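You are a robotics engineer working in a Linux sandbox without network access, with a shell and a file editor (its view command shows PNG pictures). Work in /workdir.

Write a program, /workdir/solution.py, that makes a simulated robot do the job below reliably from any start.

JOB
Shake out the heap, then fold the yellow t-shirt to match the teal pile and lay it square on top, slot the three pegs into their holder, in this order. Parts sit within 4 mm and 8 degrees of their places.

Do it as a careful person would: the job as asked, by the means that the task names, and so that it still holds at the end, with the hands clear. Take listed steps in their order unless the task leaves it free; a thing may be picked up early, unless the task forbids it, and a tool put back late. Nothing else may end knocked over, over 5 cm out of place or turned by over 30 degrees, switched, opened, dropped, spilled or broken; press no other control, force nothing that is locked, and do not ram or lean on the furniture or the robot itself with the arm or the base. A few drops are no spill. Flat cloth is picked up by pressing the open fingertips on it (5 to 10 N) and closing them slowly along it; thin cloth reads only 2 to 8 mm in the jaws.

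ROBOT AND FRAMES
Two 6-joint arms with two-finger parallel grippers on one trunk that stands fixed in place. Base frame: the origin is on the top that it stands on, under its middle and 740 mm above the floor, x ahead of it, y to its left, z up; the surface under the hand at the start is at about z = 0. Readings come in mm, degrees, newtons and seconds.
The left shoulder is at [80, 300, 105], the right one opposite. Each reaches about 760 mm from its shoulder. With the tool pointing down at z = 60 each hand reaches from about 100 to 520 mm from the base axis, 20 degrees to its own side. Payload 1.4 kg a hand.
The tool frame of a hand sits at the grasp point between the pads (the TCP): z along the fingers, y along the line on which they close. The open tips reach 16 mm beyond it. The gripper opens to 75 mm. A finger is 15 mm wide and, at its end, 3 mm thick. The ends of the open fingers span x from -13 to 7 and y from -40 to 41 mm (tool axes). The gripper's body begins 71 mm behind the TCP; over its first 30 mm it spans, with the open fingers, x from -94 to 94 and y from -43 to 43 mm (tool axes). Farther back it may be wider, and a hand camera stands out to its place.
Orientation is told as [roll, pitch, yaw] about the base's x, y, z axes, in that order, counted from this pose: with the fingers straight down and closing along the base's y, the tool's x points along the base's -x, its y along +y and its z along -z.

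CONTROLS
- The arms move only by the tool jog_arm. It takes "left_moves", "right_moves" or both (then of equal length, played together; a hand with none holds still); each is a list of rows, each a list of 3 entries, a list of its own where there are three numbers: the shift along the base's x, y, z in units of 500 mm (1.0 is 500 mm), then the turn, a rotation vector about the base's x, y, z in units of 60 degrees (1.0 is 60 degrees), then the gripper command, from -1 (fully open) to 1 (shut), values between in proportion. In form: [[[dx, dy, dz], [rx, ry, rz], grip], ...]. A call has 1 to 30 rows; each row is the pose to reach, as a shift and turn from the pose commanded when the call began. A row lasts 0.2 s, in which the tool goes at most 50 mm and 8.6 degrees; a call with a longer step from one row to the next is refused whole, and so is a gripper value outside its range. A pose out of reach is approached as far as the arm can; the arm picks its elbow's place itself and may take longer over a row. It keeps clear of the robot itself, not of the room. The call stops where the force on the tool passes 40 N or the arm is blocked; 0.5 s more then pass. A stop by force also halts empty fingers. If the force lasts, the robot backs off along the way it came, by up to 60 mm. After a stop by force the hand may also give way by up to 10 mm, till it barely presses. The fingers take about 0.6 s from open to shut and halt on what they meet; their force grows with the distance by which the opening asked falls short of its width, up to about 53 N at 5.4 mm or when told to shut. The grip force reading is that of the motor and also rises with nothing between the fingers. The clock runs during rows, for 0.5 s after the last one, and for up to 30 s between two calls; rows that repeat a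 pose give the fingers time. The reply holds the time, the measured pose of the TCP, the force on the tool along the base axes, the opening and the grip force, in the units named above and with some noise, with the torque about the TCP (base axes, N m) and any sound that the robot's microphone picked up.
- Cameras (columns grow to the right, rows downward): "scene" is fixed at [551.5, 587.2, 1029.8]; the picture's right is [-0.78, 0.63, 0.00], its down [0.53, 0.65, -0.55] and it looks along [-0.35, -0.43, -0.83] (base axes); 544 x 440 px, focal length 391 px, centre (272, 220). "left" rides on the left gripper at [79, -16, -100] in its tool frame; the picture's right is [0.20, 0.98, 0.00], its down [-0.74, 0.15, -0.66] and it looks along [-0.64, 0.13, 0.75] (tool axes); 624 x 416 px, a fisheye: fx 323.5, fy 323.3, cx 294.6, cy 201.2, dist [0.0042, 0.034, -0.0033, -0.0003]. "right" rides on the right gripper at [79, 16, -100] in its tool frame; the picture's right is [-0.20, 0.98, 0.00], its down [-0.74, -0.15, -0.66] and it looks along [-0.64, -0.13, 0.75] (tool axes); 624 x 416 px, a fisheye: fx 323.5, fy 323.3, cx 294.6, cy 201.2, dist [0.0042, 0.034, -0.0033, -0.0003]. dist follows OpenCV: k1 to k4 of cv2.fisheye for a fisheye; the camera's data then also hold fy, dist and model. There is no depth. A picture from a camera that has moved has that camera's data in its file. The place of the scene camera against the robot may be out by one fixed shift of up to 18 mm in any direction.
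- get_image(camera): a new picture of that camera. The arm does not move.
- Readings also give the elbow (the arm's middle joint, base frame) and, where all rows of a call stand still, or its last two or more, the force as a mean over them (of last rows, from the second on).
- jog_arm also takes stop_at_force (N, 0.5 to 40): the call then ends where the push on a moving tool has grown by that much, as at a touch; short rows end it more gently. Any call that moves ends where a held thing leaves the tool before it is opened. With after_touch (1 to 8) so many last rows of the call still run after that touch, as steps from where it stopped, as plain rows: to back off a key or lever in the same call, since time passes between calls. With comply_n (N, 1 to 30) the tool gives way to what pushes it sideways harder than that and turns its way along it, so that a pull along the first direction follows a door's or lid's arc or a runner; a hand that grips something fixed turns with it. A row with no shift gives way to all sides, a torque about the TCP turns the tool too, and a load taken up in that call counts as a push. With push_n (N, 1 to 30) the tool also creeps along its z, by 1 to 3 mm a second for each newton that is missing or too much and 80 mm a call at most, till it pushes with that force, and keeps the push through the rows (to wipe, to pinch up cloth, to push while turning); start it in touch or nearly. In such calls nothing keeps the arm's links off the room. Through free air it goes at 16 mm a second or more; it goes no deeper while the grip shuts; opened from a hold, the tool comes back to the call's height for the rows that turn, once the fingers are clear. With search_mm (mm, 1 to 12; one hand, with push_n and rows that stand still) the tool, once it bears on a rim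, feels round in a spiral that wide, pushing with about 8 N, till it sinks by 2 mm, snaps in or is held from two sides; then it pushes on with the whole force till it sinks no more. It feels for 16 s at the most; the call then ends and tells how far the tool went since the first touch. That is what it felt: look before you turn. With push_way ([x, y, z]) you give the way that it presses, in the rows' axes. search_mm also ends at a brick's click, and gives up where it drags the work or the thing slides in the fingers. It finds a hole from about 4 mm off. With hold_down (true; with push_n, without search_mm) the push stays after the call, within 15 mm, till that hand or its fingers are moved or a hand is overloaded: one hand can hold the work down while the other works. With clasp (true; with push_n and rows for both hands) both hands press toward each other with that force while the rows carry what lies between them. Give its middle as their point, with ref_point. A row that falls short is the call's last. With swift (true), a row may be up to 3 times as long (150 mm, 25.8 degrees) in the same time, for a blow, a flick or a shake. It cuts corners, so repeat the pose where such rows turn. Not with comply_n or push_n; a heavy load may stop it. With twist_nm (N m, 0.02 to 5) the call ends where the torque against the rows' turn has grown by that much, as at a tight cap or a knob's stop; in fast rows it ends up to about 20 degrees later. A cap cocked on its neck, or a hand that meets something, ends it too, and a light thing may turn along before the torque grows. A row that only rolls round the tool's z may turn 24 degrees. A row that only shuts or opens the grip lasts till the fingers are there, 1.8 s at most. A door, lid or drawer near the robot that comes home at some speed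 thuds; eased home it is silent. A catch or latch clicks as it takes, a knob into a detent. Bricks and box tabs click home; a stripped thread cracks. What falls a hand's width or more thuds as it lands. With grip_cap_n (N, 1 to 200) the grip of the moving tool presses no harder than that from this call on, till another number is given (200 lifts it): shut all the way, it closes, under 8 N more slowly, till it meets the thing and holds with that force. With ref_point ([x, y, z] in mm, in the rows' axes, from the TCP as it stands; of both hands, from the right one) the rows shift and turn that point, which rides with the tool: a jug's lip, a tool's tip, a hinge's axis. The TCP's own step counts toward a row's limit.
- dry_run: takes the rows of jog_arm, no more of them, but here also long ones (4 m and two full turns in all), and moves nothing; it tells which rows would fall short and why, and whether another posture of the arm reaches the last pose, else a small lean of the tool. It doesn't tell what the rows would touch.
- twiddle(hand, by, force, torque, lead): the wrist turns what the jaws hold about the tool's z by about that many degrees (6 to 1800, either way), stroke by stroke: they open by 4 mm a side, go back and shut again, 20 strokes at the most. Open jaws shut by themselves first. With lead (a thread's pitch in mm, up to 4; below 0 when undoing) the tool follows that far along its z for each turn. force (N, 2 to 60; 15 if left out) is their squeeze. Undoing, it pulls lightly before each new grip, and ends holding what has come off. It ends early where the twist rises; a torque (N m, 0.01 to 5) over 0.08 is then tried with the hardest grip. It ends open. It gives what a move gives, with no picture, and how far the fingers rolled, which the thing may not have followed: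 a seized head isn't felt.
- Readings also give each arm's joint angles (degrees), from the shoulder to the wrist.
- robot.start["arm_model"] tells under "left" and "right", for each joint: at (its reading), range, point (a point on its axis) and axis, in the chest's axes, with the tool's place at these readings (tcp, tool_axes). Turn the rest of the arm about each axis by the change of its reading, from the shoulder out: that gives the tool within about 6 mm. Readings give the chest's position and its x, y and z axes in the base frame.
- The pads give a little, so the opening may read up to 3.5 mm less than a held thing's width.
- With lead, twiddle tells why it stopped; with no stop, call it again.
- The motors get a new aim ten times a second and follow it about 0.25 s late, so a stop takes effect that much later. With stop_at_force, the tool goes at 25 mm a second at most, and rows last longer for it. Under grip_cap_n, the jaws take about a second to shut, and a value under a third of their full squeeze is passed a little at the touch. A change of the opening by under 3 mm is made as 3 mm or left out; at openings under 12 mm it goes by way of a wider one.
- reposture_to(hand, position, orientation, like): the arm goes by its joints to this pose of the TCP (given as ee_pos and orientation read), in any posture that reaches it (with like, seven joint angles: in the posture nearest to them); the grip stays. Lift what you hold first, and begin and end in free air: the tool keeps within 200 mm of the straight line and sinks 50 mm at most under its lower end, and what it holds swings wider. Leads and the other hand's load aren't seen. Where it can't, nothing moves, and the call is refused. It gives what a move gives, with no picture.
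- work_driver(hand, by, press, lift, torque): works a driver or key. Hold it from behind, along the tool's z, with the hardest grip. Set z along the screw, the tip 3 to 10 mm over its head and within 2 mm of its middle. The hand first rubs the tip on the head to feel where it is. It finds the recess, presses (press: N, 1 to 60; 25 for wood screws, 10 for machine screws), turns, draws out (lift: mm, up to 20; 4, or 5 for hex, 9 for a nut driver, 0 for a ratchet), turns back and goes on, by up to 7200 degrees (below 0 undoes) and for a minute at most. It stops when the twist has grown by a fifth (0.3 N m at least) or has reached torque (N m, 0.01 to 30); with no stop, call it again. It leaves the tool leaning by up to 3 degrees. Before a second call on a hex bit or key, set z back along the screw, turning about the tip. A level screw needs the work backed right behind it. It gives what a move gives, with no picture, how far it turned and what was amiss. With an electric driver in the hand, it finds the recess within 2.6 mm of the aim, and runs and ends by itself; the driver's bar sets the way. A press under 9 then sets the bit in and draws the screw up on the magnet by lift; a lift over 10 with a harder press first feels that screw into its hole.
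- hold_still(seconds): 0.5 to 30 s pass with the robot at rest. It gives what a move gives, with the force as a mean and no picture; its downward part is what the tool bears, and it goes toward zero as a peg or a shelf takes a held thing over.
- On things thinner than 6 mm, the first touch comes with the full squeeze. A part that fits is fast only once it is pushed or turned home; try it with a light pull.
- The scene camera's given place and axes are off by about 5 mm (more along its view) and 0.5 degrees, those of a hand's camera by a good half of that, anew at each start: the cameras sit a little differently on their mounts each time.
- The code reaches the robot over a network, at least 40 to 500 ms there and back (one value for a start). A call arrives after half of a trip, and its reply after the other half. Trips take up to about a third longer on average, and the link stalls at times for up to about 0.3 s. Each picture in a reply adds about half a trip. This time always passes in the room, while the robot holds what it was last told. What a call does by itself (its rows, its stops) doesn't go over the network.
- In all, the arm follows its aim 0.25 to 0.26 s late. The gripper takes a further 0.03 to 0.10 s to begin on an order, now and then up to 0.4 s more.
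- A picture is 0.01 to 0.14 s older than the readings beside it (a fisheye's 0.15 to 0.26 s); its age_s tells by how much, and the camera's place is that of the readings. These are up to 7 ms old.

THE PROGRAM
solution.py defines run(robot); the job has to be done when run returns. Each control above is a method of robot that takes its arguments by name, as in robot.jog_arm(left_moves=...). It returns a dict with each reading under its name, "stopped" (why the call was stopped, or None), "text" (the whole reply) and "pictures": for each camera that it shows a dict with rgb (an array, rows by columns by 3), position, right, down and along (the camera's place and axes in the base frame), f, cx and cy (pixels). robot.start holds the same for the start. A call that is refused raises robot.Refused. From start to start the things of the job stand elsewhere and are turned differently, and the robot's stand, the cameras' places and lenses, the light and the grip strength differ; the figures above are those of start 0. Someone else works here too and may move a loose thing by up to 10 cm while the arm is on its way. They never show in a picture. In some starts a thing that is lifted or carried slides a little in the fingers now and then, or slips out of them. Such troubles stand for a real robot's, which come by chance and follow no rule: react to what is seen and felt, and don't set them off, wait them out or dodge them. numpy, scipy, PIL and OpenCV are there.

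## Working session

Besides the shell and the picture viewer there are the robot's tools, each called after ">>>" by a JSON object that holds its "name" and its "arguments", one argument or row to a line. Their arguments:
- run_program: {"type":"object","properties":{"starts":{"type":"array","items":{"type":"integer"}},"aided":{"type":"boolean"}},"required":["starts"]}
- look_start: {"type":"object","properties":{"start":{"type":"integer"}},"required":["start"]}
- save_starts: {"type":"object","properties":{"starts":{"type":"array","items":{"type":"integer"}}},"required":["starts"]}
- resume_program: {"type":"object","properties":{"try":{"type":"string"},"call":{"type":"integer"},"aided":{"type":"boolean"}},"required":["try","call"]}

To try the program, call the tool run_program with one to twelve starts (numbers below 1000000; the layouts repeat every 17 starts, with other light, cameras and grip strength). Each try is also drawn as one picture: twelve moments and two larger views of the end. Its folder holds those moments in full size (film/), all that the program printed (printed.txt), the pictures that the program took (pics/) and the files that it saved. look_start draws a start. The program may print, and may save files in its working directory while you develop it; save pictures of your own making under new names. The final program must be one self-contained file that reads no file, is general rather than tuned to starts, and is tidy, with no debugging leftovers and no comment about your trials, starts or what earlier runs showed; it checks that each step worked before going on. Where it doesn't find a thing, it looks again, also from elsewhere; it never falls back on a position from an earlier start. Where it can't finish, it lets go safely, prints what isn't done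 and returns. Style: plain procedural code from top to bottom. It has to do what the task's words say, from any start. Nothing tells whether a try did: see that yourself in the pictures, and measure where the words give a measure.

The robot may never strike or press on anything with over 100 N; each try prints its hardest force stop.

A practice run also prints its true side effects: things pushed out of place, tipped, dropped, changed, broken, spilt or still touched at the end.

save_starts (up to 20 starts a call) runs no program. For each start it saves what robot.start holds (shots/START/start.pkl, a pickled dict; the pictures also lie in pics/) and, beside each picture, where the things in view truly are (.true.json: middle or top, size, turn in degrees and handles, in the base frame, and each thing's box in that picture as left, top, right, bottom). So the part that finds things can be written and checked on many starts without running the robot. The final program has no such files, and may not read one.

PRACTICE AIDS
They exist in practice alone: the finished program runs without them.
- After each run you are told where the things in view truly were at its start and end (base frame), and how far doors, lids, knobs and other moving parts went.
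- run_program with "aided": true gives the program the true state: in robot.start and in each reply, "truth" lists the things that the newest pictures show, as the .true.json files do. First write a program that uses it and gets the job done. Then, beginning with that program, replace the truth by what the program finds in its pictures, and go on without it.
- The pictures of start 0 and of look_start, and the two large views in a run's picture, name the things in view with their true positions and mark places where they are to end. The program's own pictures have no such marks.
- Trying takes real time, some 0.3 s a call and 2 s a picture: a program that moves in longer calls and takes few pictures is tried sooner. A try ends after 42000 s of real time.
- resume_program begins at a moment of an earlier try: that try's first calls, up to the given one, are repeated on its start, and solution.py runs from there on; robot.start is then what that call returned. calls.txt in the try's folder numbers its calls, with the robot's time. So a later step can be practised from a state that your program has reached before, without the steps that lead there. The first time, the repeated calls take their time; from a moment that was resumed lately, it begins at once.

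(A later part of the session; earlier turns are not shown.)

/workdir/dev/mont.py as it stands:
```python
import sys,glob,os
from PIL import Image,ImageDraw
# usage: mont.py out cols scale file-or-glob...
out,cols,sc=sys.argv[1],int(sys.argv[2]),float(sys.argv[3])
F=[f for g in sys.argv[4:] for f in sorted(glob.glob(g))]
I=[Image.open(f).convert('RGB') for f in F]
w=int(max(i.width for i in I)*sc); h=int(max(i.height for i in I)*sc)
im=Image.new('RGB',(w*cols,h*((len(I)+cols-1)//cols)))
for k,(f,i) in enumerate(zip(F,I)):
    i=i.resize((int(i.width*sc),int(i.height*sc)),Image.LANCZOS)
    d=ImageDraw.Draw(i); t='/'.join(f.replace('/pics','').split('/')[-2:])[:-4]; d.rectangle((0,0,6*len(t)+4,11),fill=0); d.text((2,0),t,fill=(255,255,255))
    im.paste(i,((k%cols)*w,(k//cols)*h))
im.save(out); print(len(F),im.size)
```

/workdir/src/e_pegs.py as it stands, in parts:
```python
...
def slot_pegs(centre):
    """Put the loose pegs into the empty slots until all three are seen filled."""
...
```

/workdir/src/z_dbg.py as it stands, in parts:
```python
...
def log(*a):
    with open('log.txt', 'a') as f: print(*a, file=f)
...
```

```bash
cd /workdir; for s in 0 1 2 3 4 5; do echo "== $s"; grep -E -A1 "push_board|TRUTH pile|  pile|board edge" runs/015_start$s/log.txt | grep -v -E "^--|fly \[|park|left|TRUTH #|survey" | sed -e 's/wall [0-9]*//; s/push_board.//' | cut -c1-150; done
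```

```text
== 0
  TRUTH pile [282.0, -361.0, 39.0] 92.0
  pile [ 291. -405.] -0.0 218.0 178.0 shift [0. 0.]
#3 fly.go t 3.6   
    right [ 303.2 -560.9   62.3] err [-0. -1.  2.] [0.5, 12.1, -90.8] F [-3.1, 4.5, -1.6] w 64.0
  board edge 0
#5 go t 5.1   
    right [ 303.8 -538.9    3.7] err [1. 1. 1.] [-0.3, 18.1, -90.6] F [1.1, -1.8, 4.4] w 64.0
#7 go t 9.6   
    right [ 303.7 -326.9    1.8] err [-3. -2. -2.] [-0.3, 17.9, -89.6] F [1.8, -5.0, 5.0] w 64.0
#9 go t 11.1   
    right [ 309.5 -362.1   86.6] err [ 3.  3. -3.] [0.4, 18.3, -90.5] F [-0.7, 0.0, -1.7] w 64.0
  TRUTH pile [282.0, -212.0, 39.0] 91.0
  pile [ 290. -248.] -0.0 220.0 182.0 shift [0. 0.]
#12 fly.go t 15.5   
    right [298.4 -92.  101.1] err [-1. -1.  1.] [-0.1, 8.7, 91.2] F [2.3, 2.5, 0.0] w 64.0
  board edge -35.999999999999986
#14 go t 17.4   
    right [ 297.8 -115.5    8.6] err [-1. -5.  6.] [0.3, 19.5, 90.8] F [0.5, 2.3, 9.3] w 64.0
#16 go t 21.6   
    right [ 307.4 -289.5    8.5] err [ 1.  6. -0.] [-0.3, 16.8, 89.2] F [1.0, 4.7, 6.2] w 64.0
#18 go t 23.1   
    right [ 307.9 -256.8  126.8] err [ 2. -2. -3.] [-0.1, 14.1, 91.0] F [0.7, -0.3, -0.1] w 64.0
  TRUTH pile [288.0, -393.0, 39.0] 92.0
  pile [ 297. -437.] -0.0 218.0 190.0 shift [0. 0.]
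== 1
  TRUTH pile [275.0, -494.0, 39.0] 96.0
  pile [ 286. -512.] 0.0 208.0 176.0 shift [0. 0.]
#3 fly.go t 4.1   
    right [ 300.  -663.2   58.2] err [ 3.  3. -2.] [0.8, -1.4, -90.6] F [-1.4, 3.6, -0.9] w 64.1
  board edge 14.0
#5 go t 6.1   
    right [ 296.9 -649.1    6.5] err [-0. -3.  4.] [-0.6, 9.0, -90.1] F [-3.1, 6.8, -0.8] w 64.1
#7 go t 12.1   
    right [ 301.5 -325.     9.3] err [-4. -1.  3.] [-0.7, 17.7, -89.6] F [0.9, -5.5, 6.2] w 64.1
#9 go t 14.1   
    right [ 309.9 -363.5   87.9] err [ 5.  1. -2.] [0.8, 18.5, -90.5] F [-2.7, 1.4, -1.4] w 64.1
  TRUTH pile [273.0, -226.0, 39.0] 92.0
  pile [ 282. -233.] -0.0 208.0 172.0 shift [0. 0.]
#12 fly.go t 19.4   
    right [290.8 -79.5 104.6] err [-2.  2.  5.] [-0.1, 8.1, 91.4] F [0.3, -0.5, 1.6] w 64.1
  board edge -1.9999999999999893
#14 go t 21.9   
    right [ 293.5 -102.6    4.2] err [ 1. -2.  1.] [0.5, 17.8, 90.5] F [2.4, 5.8, 12.3] w 63.8
#16 go t 27.9   
    right [ 300.3 -408.9    8.6] err [-2. -2.  4.] [1.4, 19.4, 83.2] F [1.0, 3.1, 5.1] w 64.1
#18 go t 29.9   
    right [ 304.5 -367.9  128.8] err [ 2. -1. -1.] [-0.6, 17.4, 89.9] F [0.0, -0.9, -1.7] w 64.1
  TRUTH pile [269.0, -501.0, 39.0] 88.0
  pile [ 277. -518.] -4.4 208.0 185.0 shift [0. 0.]
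  TRUTH pile [269.0, -501.0, 39.0] 88.0
== 2
  TRUTH pile [284.0, -519.0, 39.0] 90.0
  pile [ 291. -517.] -0.0 206.0 174.0 shift [0. 0.]
#3 fly.go t 5.0   
    right [ 304.9 -671.7   63.8] err [ 1. -2.  4.] [0.3, -3.3, -90.2] F [0.9, -2.3, 0.7] w 64.0
  board edge -13.999999999999993
#5 go t 7.1   
    right [ 303.5 -646.3    9.7] err [-0.  4.  7.] [0.4, 8.0, -91.0] F [-3.8, 2.5, 11.0] w 63.8
#7 go t 13.2   
    right [ 308.  -328.3    9.5] err [ 1. -5. -0.] [0.2, 11.1, -89.9] F [2.0, -4.6, 8.3] w 63.9
#9 go t 14.9   
    right [ 305.7 -358.4   89. ] err [-1.  5. -1.] [-0.8, 12.6, -90.3] F [0.4, 0.0, -2.4] w 64.0
  pile [ 276. -212.] 9.5 204.0 173.0 shift [0. 0.]
#12 fly.go t 21.5   
    right [276.4 -62.7  96.5] err [ 3. -5. -3.] [-0.4, 9.2, 100.9] F [0.2, -0.4, 1.8] w 64.0
  board edge 0.4809978273079487
#14 go t 23.6   
    right [273.3 -75.9   3.7] err [-4.  2.  1.] [0.6, 12.0, 100.0] F [0.4, -0.2, 1.0] w 64.0
#16 go t 28.2  stopped in row 17 (right hand): the force on the tool passed its limit at 40 N (the readings are from after the stop); the commanded po
    right [ 298.1 -250.7   -1. ] err [ -5. 158.  -5.] [-1.3, 14.3, 95.0] F [1.1, -0.5, 1.1] w 64.0
#18 go t 30.7   
    right [ 296.5 -366.9  127.6] err [ 0.  3. -2.] [0.3, 11.0, 99.6] F [-0.2, 0.0, -1.5] w 64.0
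  TRUTH pile [294.0, -485.0, 39.0] 101.0
  pile [ 302. -481.] 10.3 206.0 174.0 shift [0. 0.]
  TRUTH pile [294.0, -485.0, 39.0] 101.0
== 3
  TRUTH pile [282.0, -498.0, 39.0] 91.0
  pile [ 285. -511.] -0.0 202.0 170.0 shift [0. 0.]
#3 fly.go t 3.6   
    right [ 295.9 -662.9   61.3] err [-0. -1.  1.] [0.9, -1.1, -89.9] F [-1.7, 2.8, -1.9] w 64.0
  board edge -7.000000000000009
#5 go t 5.2   
    right [ 296.9 -641.1    3.9] err [1. 1. 1.] [0.6, 10.9, -91.5] F [2.2, -5.5, 5.8] w 64.0
#7 go t 8.3  stopped in row 11 (right hand): the force on the tool passed its limit at 40 N (the readings are from after the stop); the commanded pose
    right [ 303.5 -579.2    2.6] err [  -1. -258.   -1.] [2.1, 15.8, -89.6] F [1.7, 0.0, 0.5] w 64.0
#9 go t 10.0  stopped in row 4 (right hand): the force on the tool passed its limit at 40 N (the readings are from after the stop); the commanded pose
    right [ 312.7 -518.3    2.3] err [   8. -157.  -88.] [3.1, 11.3, -89.4] F [-2.6, 2.7, 2.5] w 64.0
  TRUTH pile [279.0, -392.0, 39.0] 91.0
  pile [ 283. -405.] -0.0 202.0 172.0 shift [0. 0.]
#12 fly.go t 14.7   
    right [ 285.5 -254.9  104.1] err [-4. -2.  4.] [-0.4, 24.5, 89.7] F [-0.1, -0.5, 1.9] w 64.0
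  board edge -22.999999999999993
#14 go t 16.7   
    right [ 290.7 -274.     4.3] err [ 1. -1.  1.] [0.2, 26.1, 90.3] F [-0.7, 2.4, 9.2] w 64.0
#16 go t 20.3   
    right [ 298.3 -408.4    5.8] err [ 1. -2.  2.] [0.6, 33.0, 80.6] F [-2.4, 2.6, 6.7] w 64.0
#18 go t 22.0   
    right [ 294.5 -361.8  122.8] err [-3.  4. -7.] [0.8, 23.2, 90.2] F [1.3, -0.2, -1.5] w 64.0
  TRUTH pile [245.0, -501.0, 39.0] 69.0
  pile [ 246. -517.] -20.4 206.0 174.0 shift [0. 0.]
  TRUTH pile [245.0, -501.0, 39.0] 69.0
== 4
  TRUTH pile [277.0, -469.0, 39.0] 95.0
  pile [ 274. -449.] 3.4 221.0 173.0 shift [0. 0.]
#3 fly.go t 3.9   
    right [ 283.1 -602.    64.2] err [-3. -1.  4.] [-0.1, 6.8, -87.0] F [-1.3, 4.2, -1.8] w 40.0
  board edge -34.108697246908605
#5 go t 5.4   
    right [ 284.3 -576.5   16.5] err [-0.  4. 14.] [0.0, 19.5, -87.6] F [1.8, -8.1, 20.2] w 39.8
#7 go t 10.3   
    right [ 297.7 -325.1   21.2] err [ 3. -3.  5.] [0.4, 18.0, -85.8] F [0.9, -5.0, 8.2] w 39.8
#9 go t 11.7   
    right [ 296.8 -363.8   86.4] err [-0. -2. -4.] [-0.5, 17.1, -86.8] F [0.3, 0.0, -1.6] w 40.0
  TRUTH pile [282.0, -220.0, 39.0] 96.0
  pile [ 280. -196.] 3.6 221.0 173.0 shift [0. 0.]
#12 fly.go t 16.1   
    right [290.3 -39.4 101.5] err [-1.  3.  1.] [-0.7, 5.1, 94.0] F [0.6, 0.4, 1.5] w 40.0
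  board edge 8.804725567868001
#14 go t 17.9   
    right [292.4 -61.9   2.9] err [ 0. -0. -0.] [0.3, 18.2, 94.1] F [0.0, 0.3, 1.6] w 40.0
#16 go t 20.4  stopped in row 9 (right hand): the force on the tool passed its limit at 40 N (the readings are from after the stop); the commanded pos
    right [299.6 -81.9   1.7] err [  6. 260.  -1.] [-2.5, 12.6, 93.4] F [-0.5, 1.8, 3.5] w 40.0
#18 go t 21.9  stopped in row 4 (right hand): the force on the tool passed its limit at 43 N (the readings are from after the stop); the commanded pos
    right [ 307.5 -108.5    1.6] err [  16.  193. -128.] [-3.5, 5.0, 89.2] F [0.4, 1.6, 9.7] w 39.8
  TRUTH pile [283.0, -236.0, 39.0] 94.0
  pile [ 281. -212.] 2.2 220.0 172.0 shift [0. 0.]
  TRUTH pile [283.0, -236.0, 39.0] 94.0
== 5
  TRUTH pile [282.0, -486.0, 39.0] 89.0
  pile [ 291. -517.] -0.0 210.0 190.0 shift [0. 0.]
#3 fly.go t 3.8   
    right [ 305.7 -676.9   63.2] err [2. 1. 3.] [0.8, -5.7, -90.2] F [-1.6, 3.1, 0.4] w 64.1
  board edge 0
#5 go t 5.4   
    right [ 302.4 -659.4    4.6] err [-2. -1.  2.] [-0.5, 6.0, -90.4] F [-2.3, 4.8, 4.8] w 64.1
#7 go t 8.8  stopped in row 12 (right hand): the force on the tool passed its limit at 40 N (the readings are from after the stop); the commanded pose
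    right [ 316.4 -611.6    5.3] err [  10. -281.    1.] [2.8, 2.7, -86.5] F [-1.8, 2.3, 4.3] w 64.1
#9 go t 10.7  stopped in row 5 (right hand): the force on the tool passed its limit at 40 N (the readings are from after the stop); the commanded pose
    right [ 340.1 -546.2    5.3] err [  33. -175.  -85.] [5.3, -9.1, -84.9] F [-1.1, 0.2, 6.4] w 64.1
  TRUTH pile [278.0, -427.0, 39.0] 97.0
  pile [ 292. -453.] 2.3 210.0 169.0 shift [0. 0.]
#12 fly.go t 15.5   
    right [ 293.1 -300.1  107.3] err [-2.  2.  7.] [0.5, 17.6, 92.2] F [-0.7, 1.0, 2.6] w 64.1
  board edge -25.846126258382856
#14 go t 17.5   
    right [ 296.2 -325.7    9. ] err [ 0. -4.  6.] [0.5, 26.0, 87.1] F [-1.0, 2.4, 10.0] w 64.1
#16 go t 20.7   
    right [ 306.1 -413.8    8.5] err [ 4. -1. -1.] [0.1, 18.2, 83.7] F [0.9, 4.9, 10.9] w 64.1
#18 go t 22.4   
    right [ 295.9 -372.2  121.9] err [-5.  1. -8.] [1.6, 16.4, 92.6] F [1.5, -0.6, 0.5] w 64.1
  TRUTH pile [262.0, -505.0, 39.0] 85.0
  pile [ 272. -538.] -10.0 210.0 181.0 shift [0. 0.]
  TRUTH pile [262.0, -505.0, 39.0] 85.0
```

```bash
cd /workdir; cat > dev/pl.sh <<'E'
awk '/slot_pegs/{on=1} on' $1/log.txt | grep -v -E "fly \[|^  red|TRUTH pile|TRUTH #.*centre" | sed -e 's/wall [0-9]*//; s/slot_pegs.//; s/np.float64//g; s/red p//g; s/\.0,/,/g; s/\.0\]/]/g' | tr -d "'" | tr -s ' ' | cut -c1-${2:-190}
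E
sh dev/pl.sh runs/015_start6 | head -120
```

```text
#21 survey_pegs.look_down t 29.0 
 right [ 506.2 -487.3 128. ] err [-0. -2. -2.] [6, 25.6, -125.2] F [0.1, -0.2, 2.2] w 75.0
#22 survey_pegs.look_down t 30.0 
 right [ 506.3 -487.6 127.9] err [ 0. -0. -0.] [6.1, 25.6, -125.3] F [0.4, -0.4, 0.9] w 75.0
 TRUTH #23 (peg h, [497, -395, 8], 90, 0) (, [497, -587, 17], 90, 0) (, [497, -540, 17], 90, 0) (, [497, -493, 17], 90, 0)
 holder [ 345.2 -402.4 -1.9] [-11.1 7.1 3.1] misfit 0.371
 holder [ 344.8 -402.8 -2.6] [ 1.3 2.5 88.4] misfit 0.323
 holder [ 501.1 -385.4 13.1] [ 2. 1.9 -2.3] misfit 0.011
#24 pick_peg.fly t 33.3 
 right [ 491.4 -480.8 53.7] err [2. 2. 4.] [0, -9.8, -1.9] F [-0.2, 0.7, 1.1] w 40.0
 TRUTH #25 (peg h, [497, -395, 8], 90, 0) (, [497, -587, 17], 90, 0) (, [497, -540, 17], 90, 0) (, [497, -493, 17], 90, 0)
 peg [ 493.6 -490.2 8. ] [-0. 0. -3.5] misfit 0.117 was [ 497.5 -483.4 8. ] [ 0. 0. -1.7]
#26 pick_peg.go t 34.9 
 right [ 493.1 -490.4 12.3] err [-0. -0. 0.] [-0.3, -9.9, -2.8] F [-0.2, -0.6, 2] w 40.0
#27 pick_peg.go t 36.5 
 right [ 492. -490.3 8. ] err [-1. 0. -4.] [-0.2, -9.6, -2.9] F [1.4, 0, 1.9] w 40.0
#28 pick_peg.settle t 37.4 
 right [ 494.5 -490.5 12.3] err [ 1. -0. -3.] [-0.3, -10.1, -3.1] F [-2.6, 1.2, -1.5] w 40.0
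#29 pick_peg.settle t 38.4 
 right [ 493.7 -490.7 14.2] err [ 0. -1. -1.] [0, -10.2, -3.3] F [3.8, -1.8, -1] w 40.0
 TRUTH #30 (peg h, [497, -395, 8], 90, 0) (, [497, -587, 17], 90, 0) (, [497, -540, 17], 90, 0) (, [497, -493, 17], 90, 0)
#31 pick_peg.go t 40.7 
 right [ 493.5 -491.1 14.8] err [-0. -0. 1.] [-0.1, -10.2, -3.5] F [3.3, -1.7, -0.1] w 12.2
 ground 8.0 delta 6.8
#32 insert_peg.go t 42.7 
 right [ 504. -356. 47.] err [ 1. 0. -2.] [2.2, -8.3, -2.6] F [-0.5, -0.2, -1.3] w 12.2
 TRUTH #33 (peg h, [497, -395, 8], 90, 0) (, [497, -587, 17], 90, 0) (, [497, -540, 17], 90, 0) (, [508, -357, 49], 90, 2)
 holder [ 490.5 -393.2 2.4] [ 2.9 2.2 -2.1] misfit 0.003
 align [13.8 8.2 28.4] [-0.7 -0.3 -0. ] misfit 0.395 grasp [-2.2 -1.6 7.3]
#34 insert_peg.go t 44.4 
 right [ 487.8 -361.9 32.6] err [-1. 0. 3.] [2.8, -7.9, -3] F [5.3, -1, 0.3] w 12.2
 TRUTH #35 (peg h, [497, -395, 8], 90, 0) (, [497, -587, 17], 90, 0) (, [497, -540, 17], 90, 0) (, [491, -363, 33], 90, 2)
 holder [ 491. -393.9 1.6] [ 3. 2.6 -2.4] misfit 0.003
 align [-2.9 1.4 14.3] [-0.3 -0.3 -0.1] misfit 0.488 grasp [-1.8 -2. 7.2]
#36 insert_peg.go t 45.9 
 right [ 489.6 -362.9 30.4] err [-0. -0. 1.] [3.1, -7.9, -3.2] F [-3.6, 0.9, -1.3] w 12.1
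 TRUTH #37 (peg h, [497, -395, 8], 90, 0) (, [497, -587, 17], 90, 0) (, [497, -540, 17], 90, 0) (, [494, -364, 33], 90, 2)
 holder [ 491. -394.1 1. ] [ 3. 2.8 -2.3] misfit 0.004
 align [-0.1 0. 12.8] [ 0.1 -0.6 -0.3] misfit 0.463 grasp [-2.7 -2.5 7.3]
#38 insert_peg.go t 48.7 
 right [ 489.8 -362.7 20.7] err [ 0. 0. -10.] [3, -7.8, -2.9] F [-1.5, 0.7, 4] w 12.0
 TRUTH #39 (peg h, [497, -395, 8], 90, 0) (, [497, -587, 17], 90, 0) (, [497, -540, 17], 90, 0) (, [494, -364, 23], 90, 3)
 holder [ 491.5 -393.8 0.9] [ 3.2 3. -2.4] misfit 0.003
 PUSHED sank 9.7 [-0.5 -0.2 3.1] [-0.2 -0.6 0.1]
#40 insert_peg.go t 50.8 
 right [ 489.1 -362.4 18.7] err [-1. 0. -2.] [3, -7.7, -2.9] F [-2, -0.1, 0.2] w 24.1
#41 insert_peg.go t 52.2 
 right [ 490.8 -362. 61.8] err [ 2. 0. -2.] [3, -7.8, -2.8] F [-2.8, 0.2, -0.6] w 24.1
#42 survey_pegs.look_down t 54.8 
 right [ 487. -453.1 133.3] err [-0. -1. 3.] [6.5, 26.3, -114.6] F [1.1, -1.7, 1.9] w 75.0
#43 survey_pegs.look_down t 55.7 
 right [ 486.6 -452.8 132.5] err [-0. 0. -1.] [6.3, 26.3, -114.7] F [1.1, -0.8, 0.7] w 75.0
 TRUTH #44 (peg h, [497, -395, 8], 90, 0) (, [497, -587, 17], 90, 0) (, [497, -540, 17], 90, 0) (, [494, -364, 21], 90, 6)
 holder [ 317.1 -400.7 -20.9] [-22.2 5.6 8.7] misfit 0.422
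 holder [ 320.4 -407.4 -18.1] [-1.3 4. 86.1] misfit 0.464
 holder [ 498.6 -385.8 11.8] [ 1.1 0.6 -2.6] misfit 0.019
 seated 30.0 [-2.5 1.2 0. ] [ 0. 0. -1.9] misfit 0.023
#45 pick_peg.fly t 59.0 
 right [ 487.8 -530. 49.7] err [ 1. -0. -0.] [0.2, -14.2, -1.6] F [-2.8, 0.7, -0.8] w 40.0
 TRUTH #46 (peg h, [497, -395, 8], 90, 0) (, [497, -587, 17], 90, 0) (, [497, -540, 17], 90, 0) (, [494, -364, 21], 90, 6)
 peg [ 493.1 -580.2 8. ] [ 0. 0. -2.1] misfit 0.197 was [ 495.2 -530.1 8. ] [ 0. 0. -2.1]
#47 pick_peg.fly t 60.9 
 right [ 484.5 -581.2 48. ] err [-1. -1. -2.] [-0.6, -20.3, -2.2] F [5.9, -3.8, 0.7] w 40.0
 TRUTH #48 (peg h, [497, -395, 8], 90, 0) (, [497, -587, 17], 90, 0) (, [497, -540, 17], 90, 0) (, [494, -364, 21], 90, 6)
 peg [ 499.5 -532.2 8. ] [ 0. 0. -0.8] misfit 0.112 was [ 493.1 -580.2 8. ] [ 0. 0. -2.1]
#49 pick_peg.fly t 62.5 
 right [ 494.3 -530.9 55.6] err [3. 1. 6.] [-0.4, -16.2, 2] F [-3.9, 2.9, -1.6] w 40.0
 TRUTH #50 (peg h, [497, -395, 8], 90, 0) (, [497, -587, 17], 90, 0) (, [497, -540, 17], 90, 0) (, [494, -364, 21], 90, 6)
 peg [ 491.6 -582. 8. ] [-0. 0. -3.] misfit 0.117 was [ 499.5 -532.2 8. ] [ 0. 0. -0.8]
#51 pick_peg.fly t 64.2 
 right [ 480.9 -581.3 47.5] err [-3. 0. -2.] [-0.6, -19.4, -1.8] F [-1.9, 1, 0.7] w 40.0
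 TRUTH #52 (peg h, [497, -395, 8], 90, 0) (, [497, -587, 17], 90, 0) (, [497, -540, 17], 90, 0) (, [494, -364, 21], 90, 6)
 peg [ 499.5 -532.7 8. ] [ 0. 0. -0.9] misfit 0.106 was [ 491.6 -582. 8. ] [-0. 0. -3.]
#53 pick_peg.go t 66.1 
 right [ 499.9 -533. 11. ] err [ 0. -0. -1.] [-0.5, -20.7, 1.6] F [0.9, -0.2, 0.9] w 40.0
#54 pick_peg.go t 67.7 
 right [ 499.7 -532.9 8.7] err [-0. 0. -2.] [-0.5, -20.6, 1.6] F [-2, 0.9, 3.3] w 40.0
#55 pick_peg.settle t 68.9 
 right [ 501.1 -533.5 14.3] err [ 2. -1. -1.] [-0.8, -20.5, 0.8] F [-5.7, 2.7, 0] w 40.0
#56 pick_peg.settle t 69.9 
 right [ 500.1 -532.6 14.4] err [ 1. 0. -1.] [-0.7, -20.3, 0.7] F [2, -2, -0.1] w 40.0
 TRUTH #57 (peg h, [497, -395, 8], 90, 0) (, [497, -587, 17], 90, 0) (, [497, -540, 17], 90, 0) (, [494, -364, 21], 90, 6)
#58 pick_peg.go t 72.0 
 right [ 499.2 -532.4 14. ] err [-1. 0. -0.] [-0.5, -20.1, 0.6] F [-1.8, 0.4, 0.3] w 12.1
 ground 8.7 delta 5.3
#59 insert_peg.go t 74.0 
 right [ 497.4 -384.9 44.7] err [-1. 1. -0.] [1.5, -19, -2.9] F [5.9, -1.5, -0.3] w 12.0
 TRUTH #60 (peg h, [497, -395, 8], 90, 0) (, [497, -587, 17], 90, 0) (, [497, -386, 48], 90, 1) (, [494, -364, 21], 90, 6)
 holder [ 4.927e+02 -3.929e+02 -4.000e-01] [ 2.8 1. -2.2] misfit 0.004
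 align [ 1.7 8.8 31.4] [-1.4 0.1 -0.1] misfit 0.405 grasp [ 3.6 -1.5 4.4]
#61 insert_peg.go t 75.7 
 right [ 494.2 -393.4 27.2] err [-1. -1. 3.] [2.6, -19.1, -3.5] F [0.8, 1.1, 1.7] w 12.0
 TRUTH #62 (peg h, [497, -395, 8], 90, 0) (, [497, -587, 17], 90, 0) (, [494, -395, 31], 89, 0) (, [494, -364, 21], 90, 6)
 holder [ 493.2 -393.8 -1.5] [ 3.1 1.9 -2.5] misfit 0.012
 align [-2.3 -0.2 15.3] [-0.7 -0.9 -0. ] misfit 0.023 grasp [ 4. -2.2 4.2]
#63 insert_peg.go t 77.2 
 right [ 496.6 -392.6 22.1] err [ 1. -0. -1.] [3, -18.7, -3.5] F [-2, 0.7, 0.6] w 12.0
 TRUTH #64 (peg h, [497, -395, 8], 90, 0) (, [497, -587, 17], 90, 0) (, [496, -394, 26], 90, 1) (, [494, -364, 21], 90, 6)
 holder [ 493.4 -393.5 -1.3] [ 2.8 2.3 -2.3] misfit 0.061
 align [-0.1 0.4 10.1] [ 0. -0.9 -0.2] misfit 0.0 grasp [ 4.1 -1.8 4.2]
#65 insert_peg.go t 80.0 
 right [ 495.8 -392.3 14.5] err [-1. 0. -8.] [3, -18.6, -3.4] F [0.4, 0.5, 6.7] w 12.0
 TRUTH #66 (peg h, [497, -395, 8], 90, 0) (, [497, -587, 17], 90, 0) (, [495, -394, 19], 90, 1) (, [494, -364, 21], 90, 6)
 holder [ 493.8 -393.6 -2.1] [ 2.9 2.6 -2.5] misfit 0.058
 PUSHED sank 7.6 [0.2 0.6 3.2] [-0.1 -1.1 0.2]
#67 insert_peg.go t 82.1 
 right [ 496.7 -391.4 14.3] err [ 1. 1. -0.] [3.5, -18.8, -3.6] F [-1.4, 1.1, 4.5] w 23.9
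#68 insert_peg.go t 83.4 
 right [ 498. -393. 54.9] err [ 1. -2. -4.] [3.5, -18.6, -3.8] F [0.4, 1.1, -1.5] w 23.9
#69 survey_pegs.look_down t 86.0 
 right [ 479.9 -472.3 130.6] err [-2. 1. 1.] [6.3, 26.1, -124.3] F [-0.3, -0.3, 0.8] w 75.0
#70 survey_pegs.look_down t 87.0 
 right [ 479.9 -472.2 130.6] err [0. 0. 0.] [6.3, 26.1, -124.3] F [-0.9, -0.1, 0.5] w 75.0
 TRUTH #71 (peg h, [497, -396, 8], 90, 0) (, [497, -587, 17], 90, 0) (, [496, -395, 17], 90, 0) (, [495, -365, 21], 90, 6)
 holder [ 327.3 -395.3 -9.6] [-22.9 7.4 8.6] misfit 0.412
 holder [ 333. -389.8 -2.9] [-1.2 5.6 89.4] misfit 0.5
 holder [ 500.4 -385.9 11.8] [ 1.7 1. -2.3] misfit 0.026
 seated 30.0 [-1.8 1.1 0. ] [ 0. 0. -2.7] misfit 0.033
 seated 0.0 [-0.5 -0.4 -0. ] [ 0. -0. -0.1] misfit 0.056
#72 pick_peg.fly t 90.3 
```

```bash
cd /workdir; python3 dev/mont.py /tmp/m.png 3 0.7 'runs/015_start6/v0[2-6]*_right.jpg'
```

```text
17 (1308, 1746)
```

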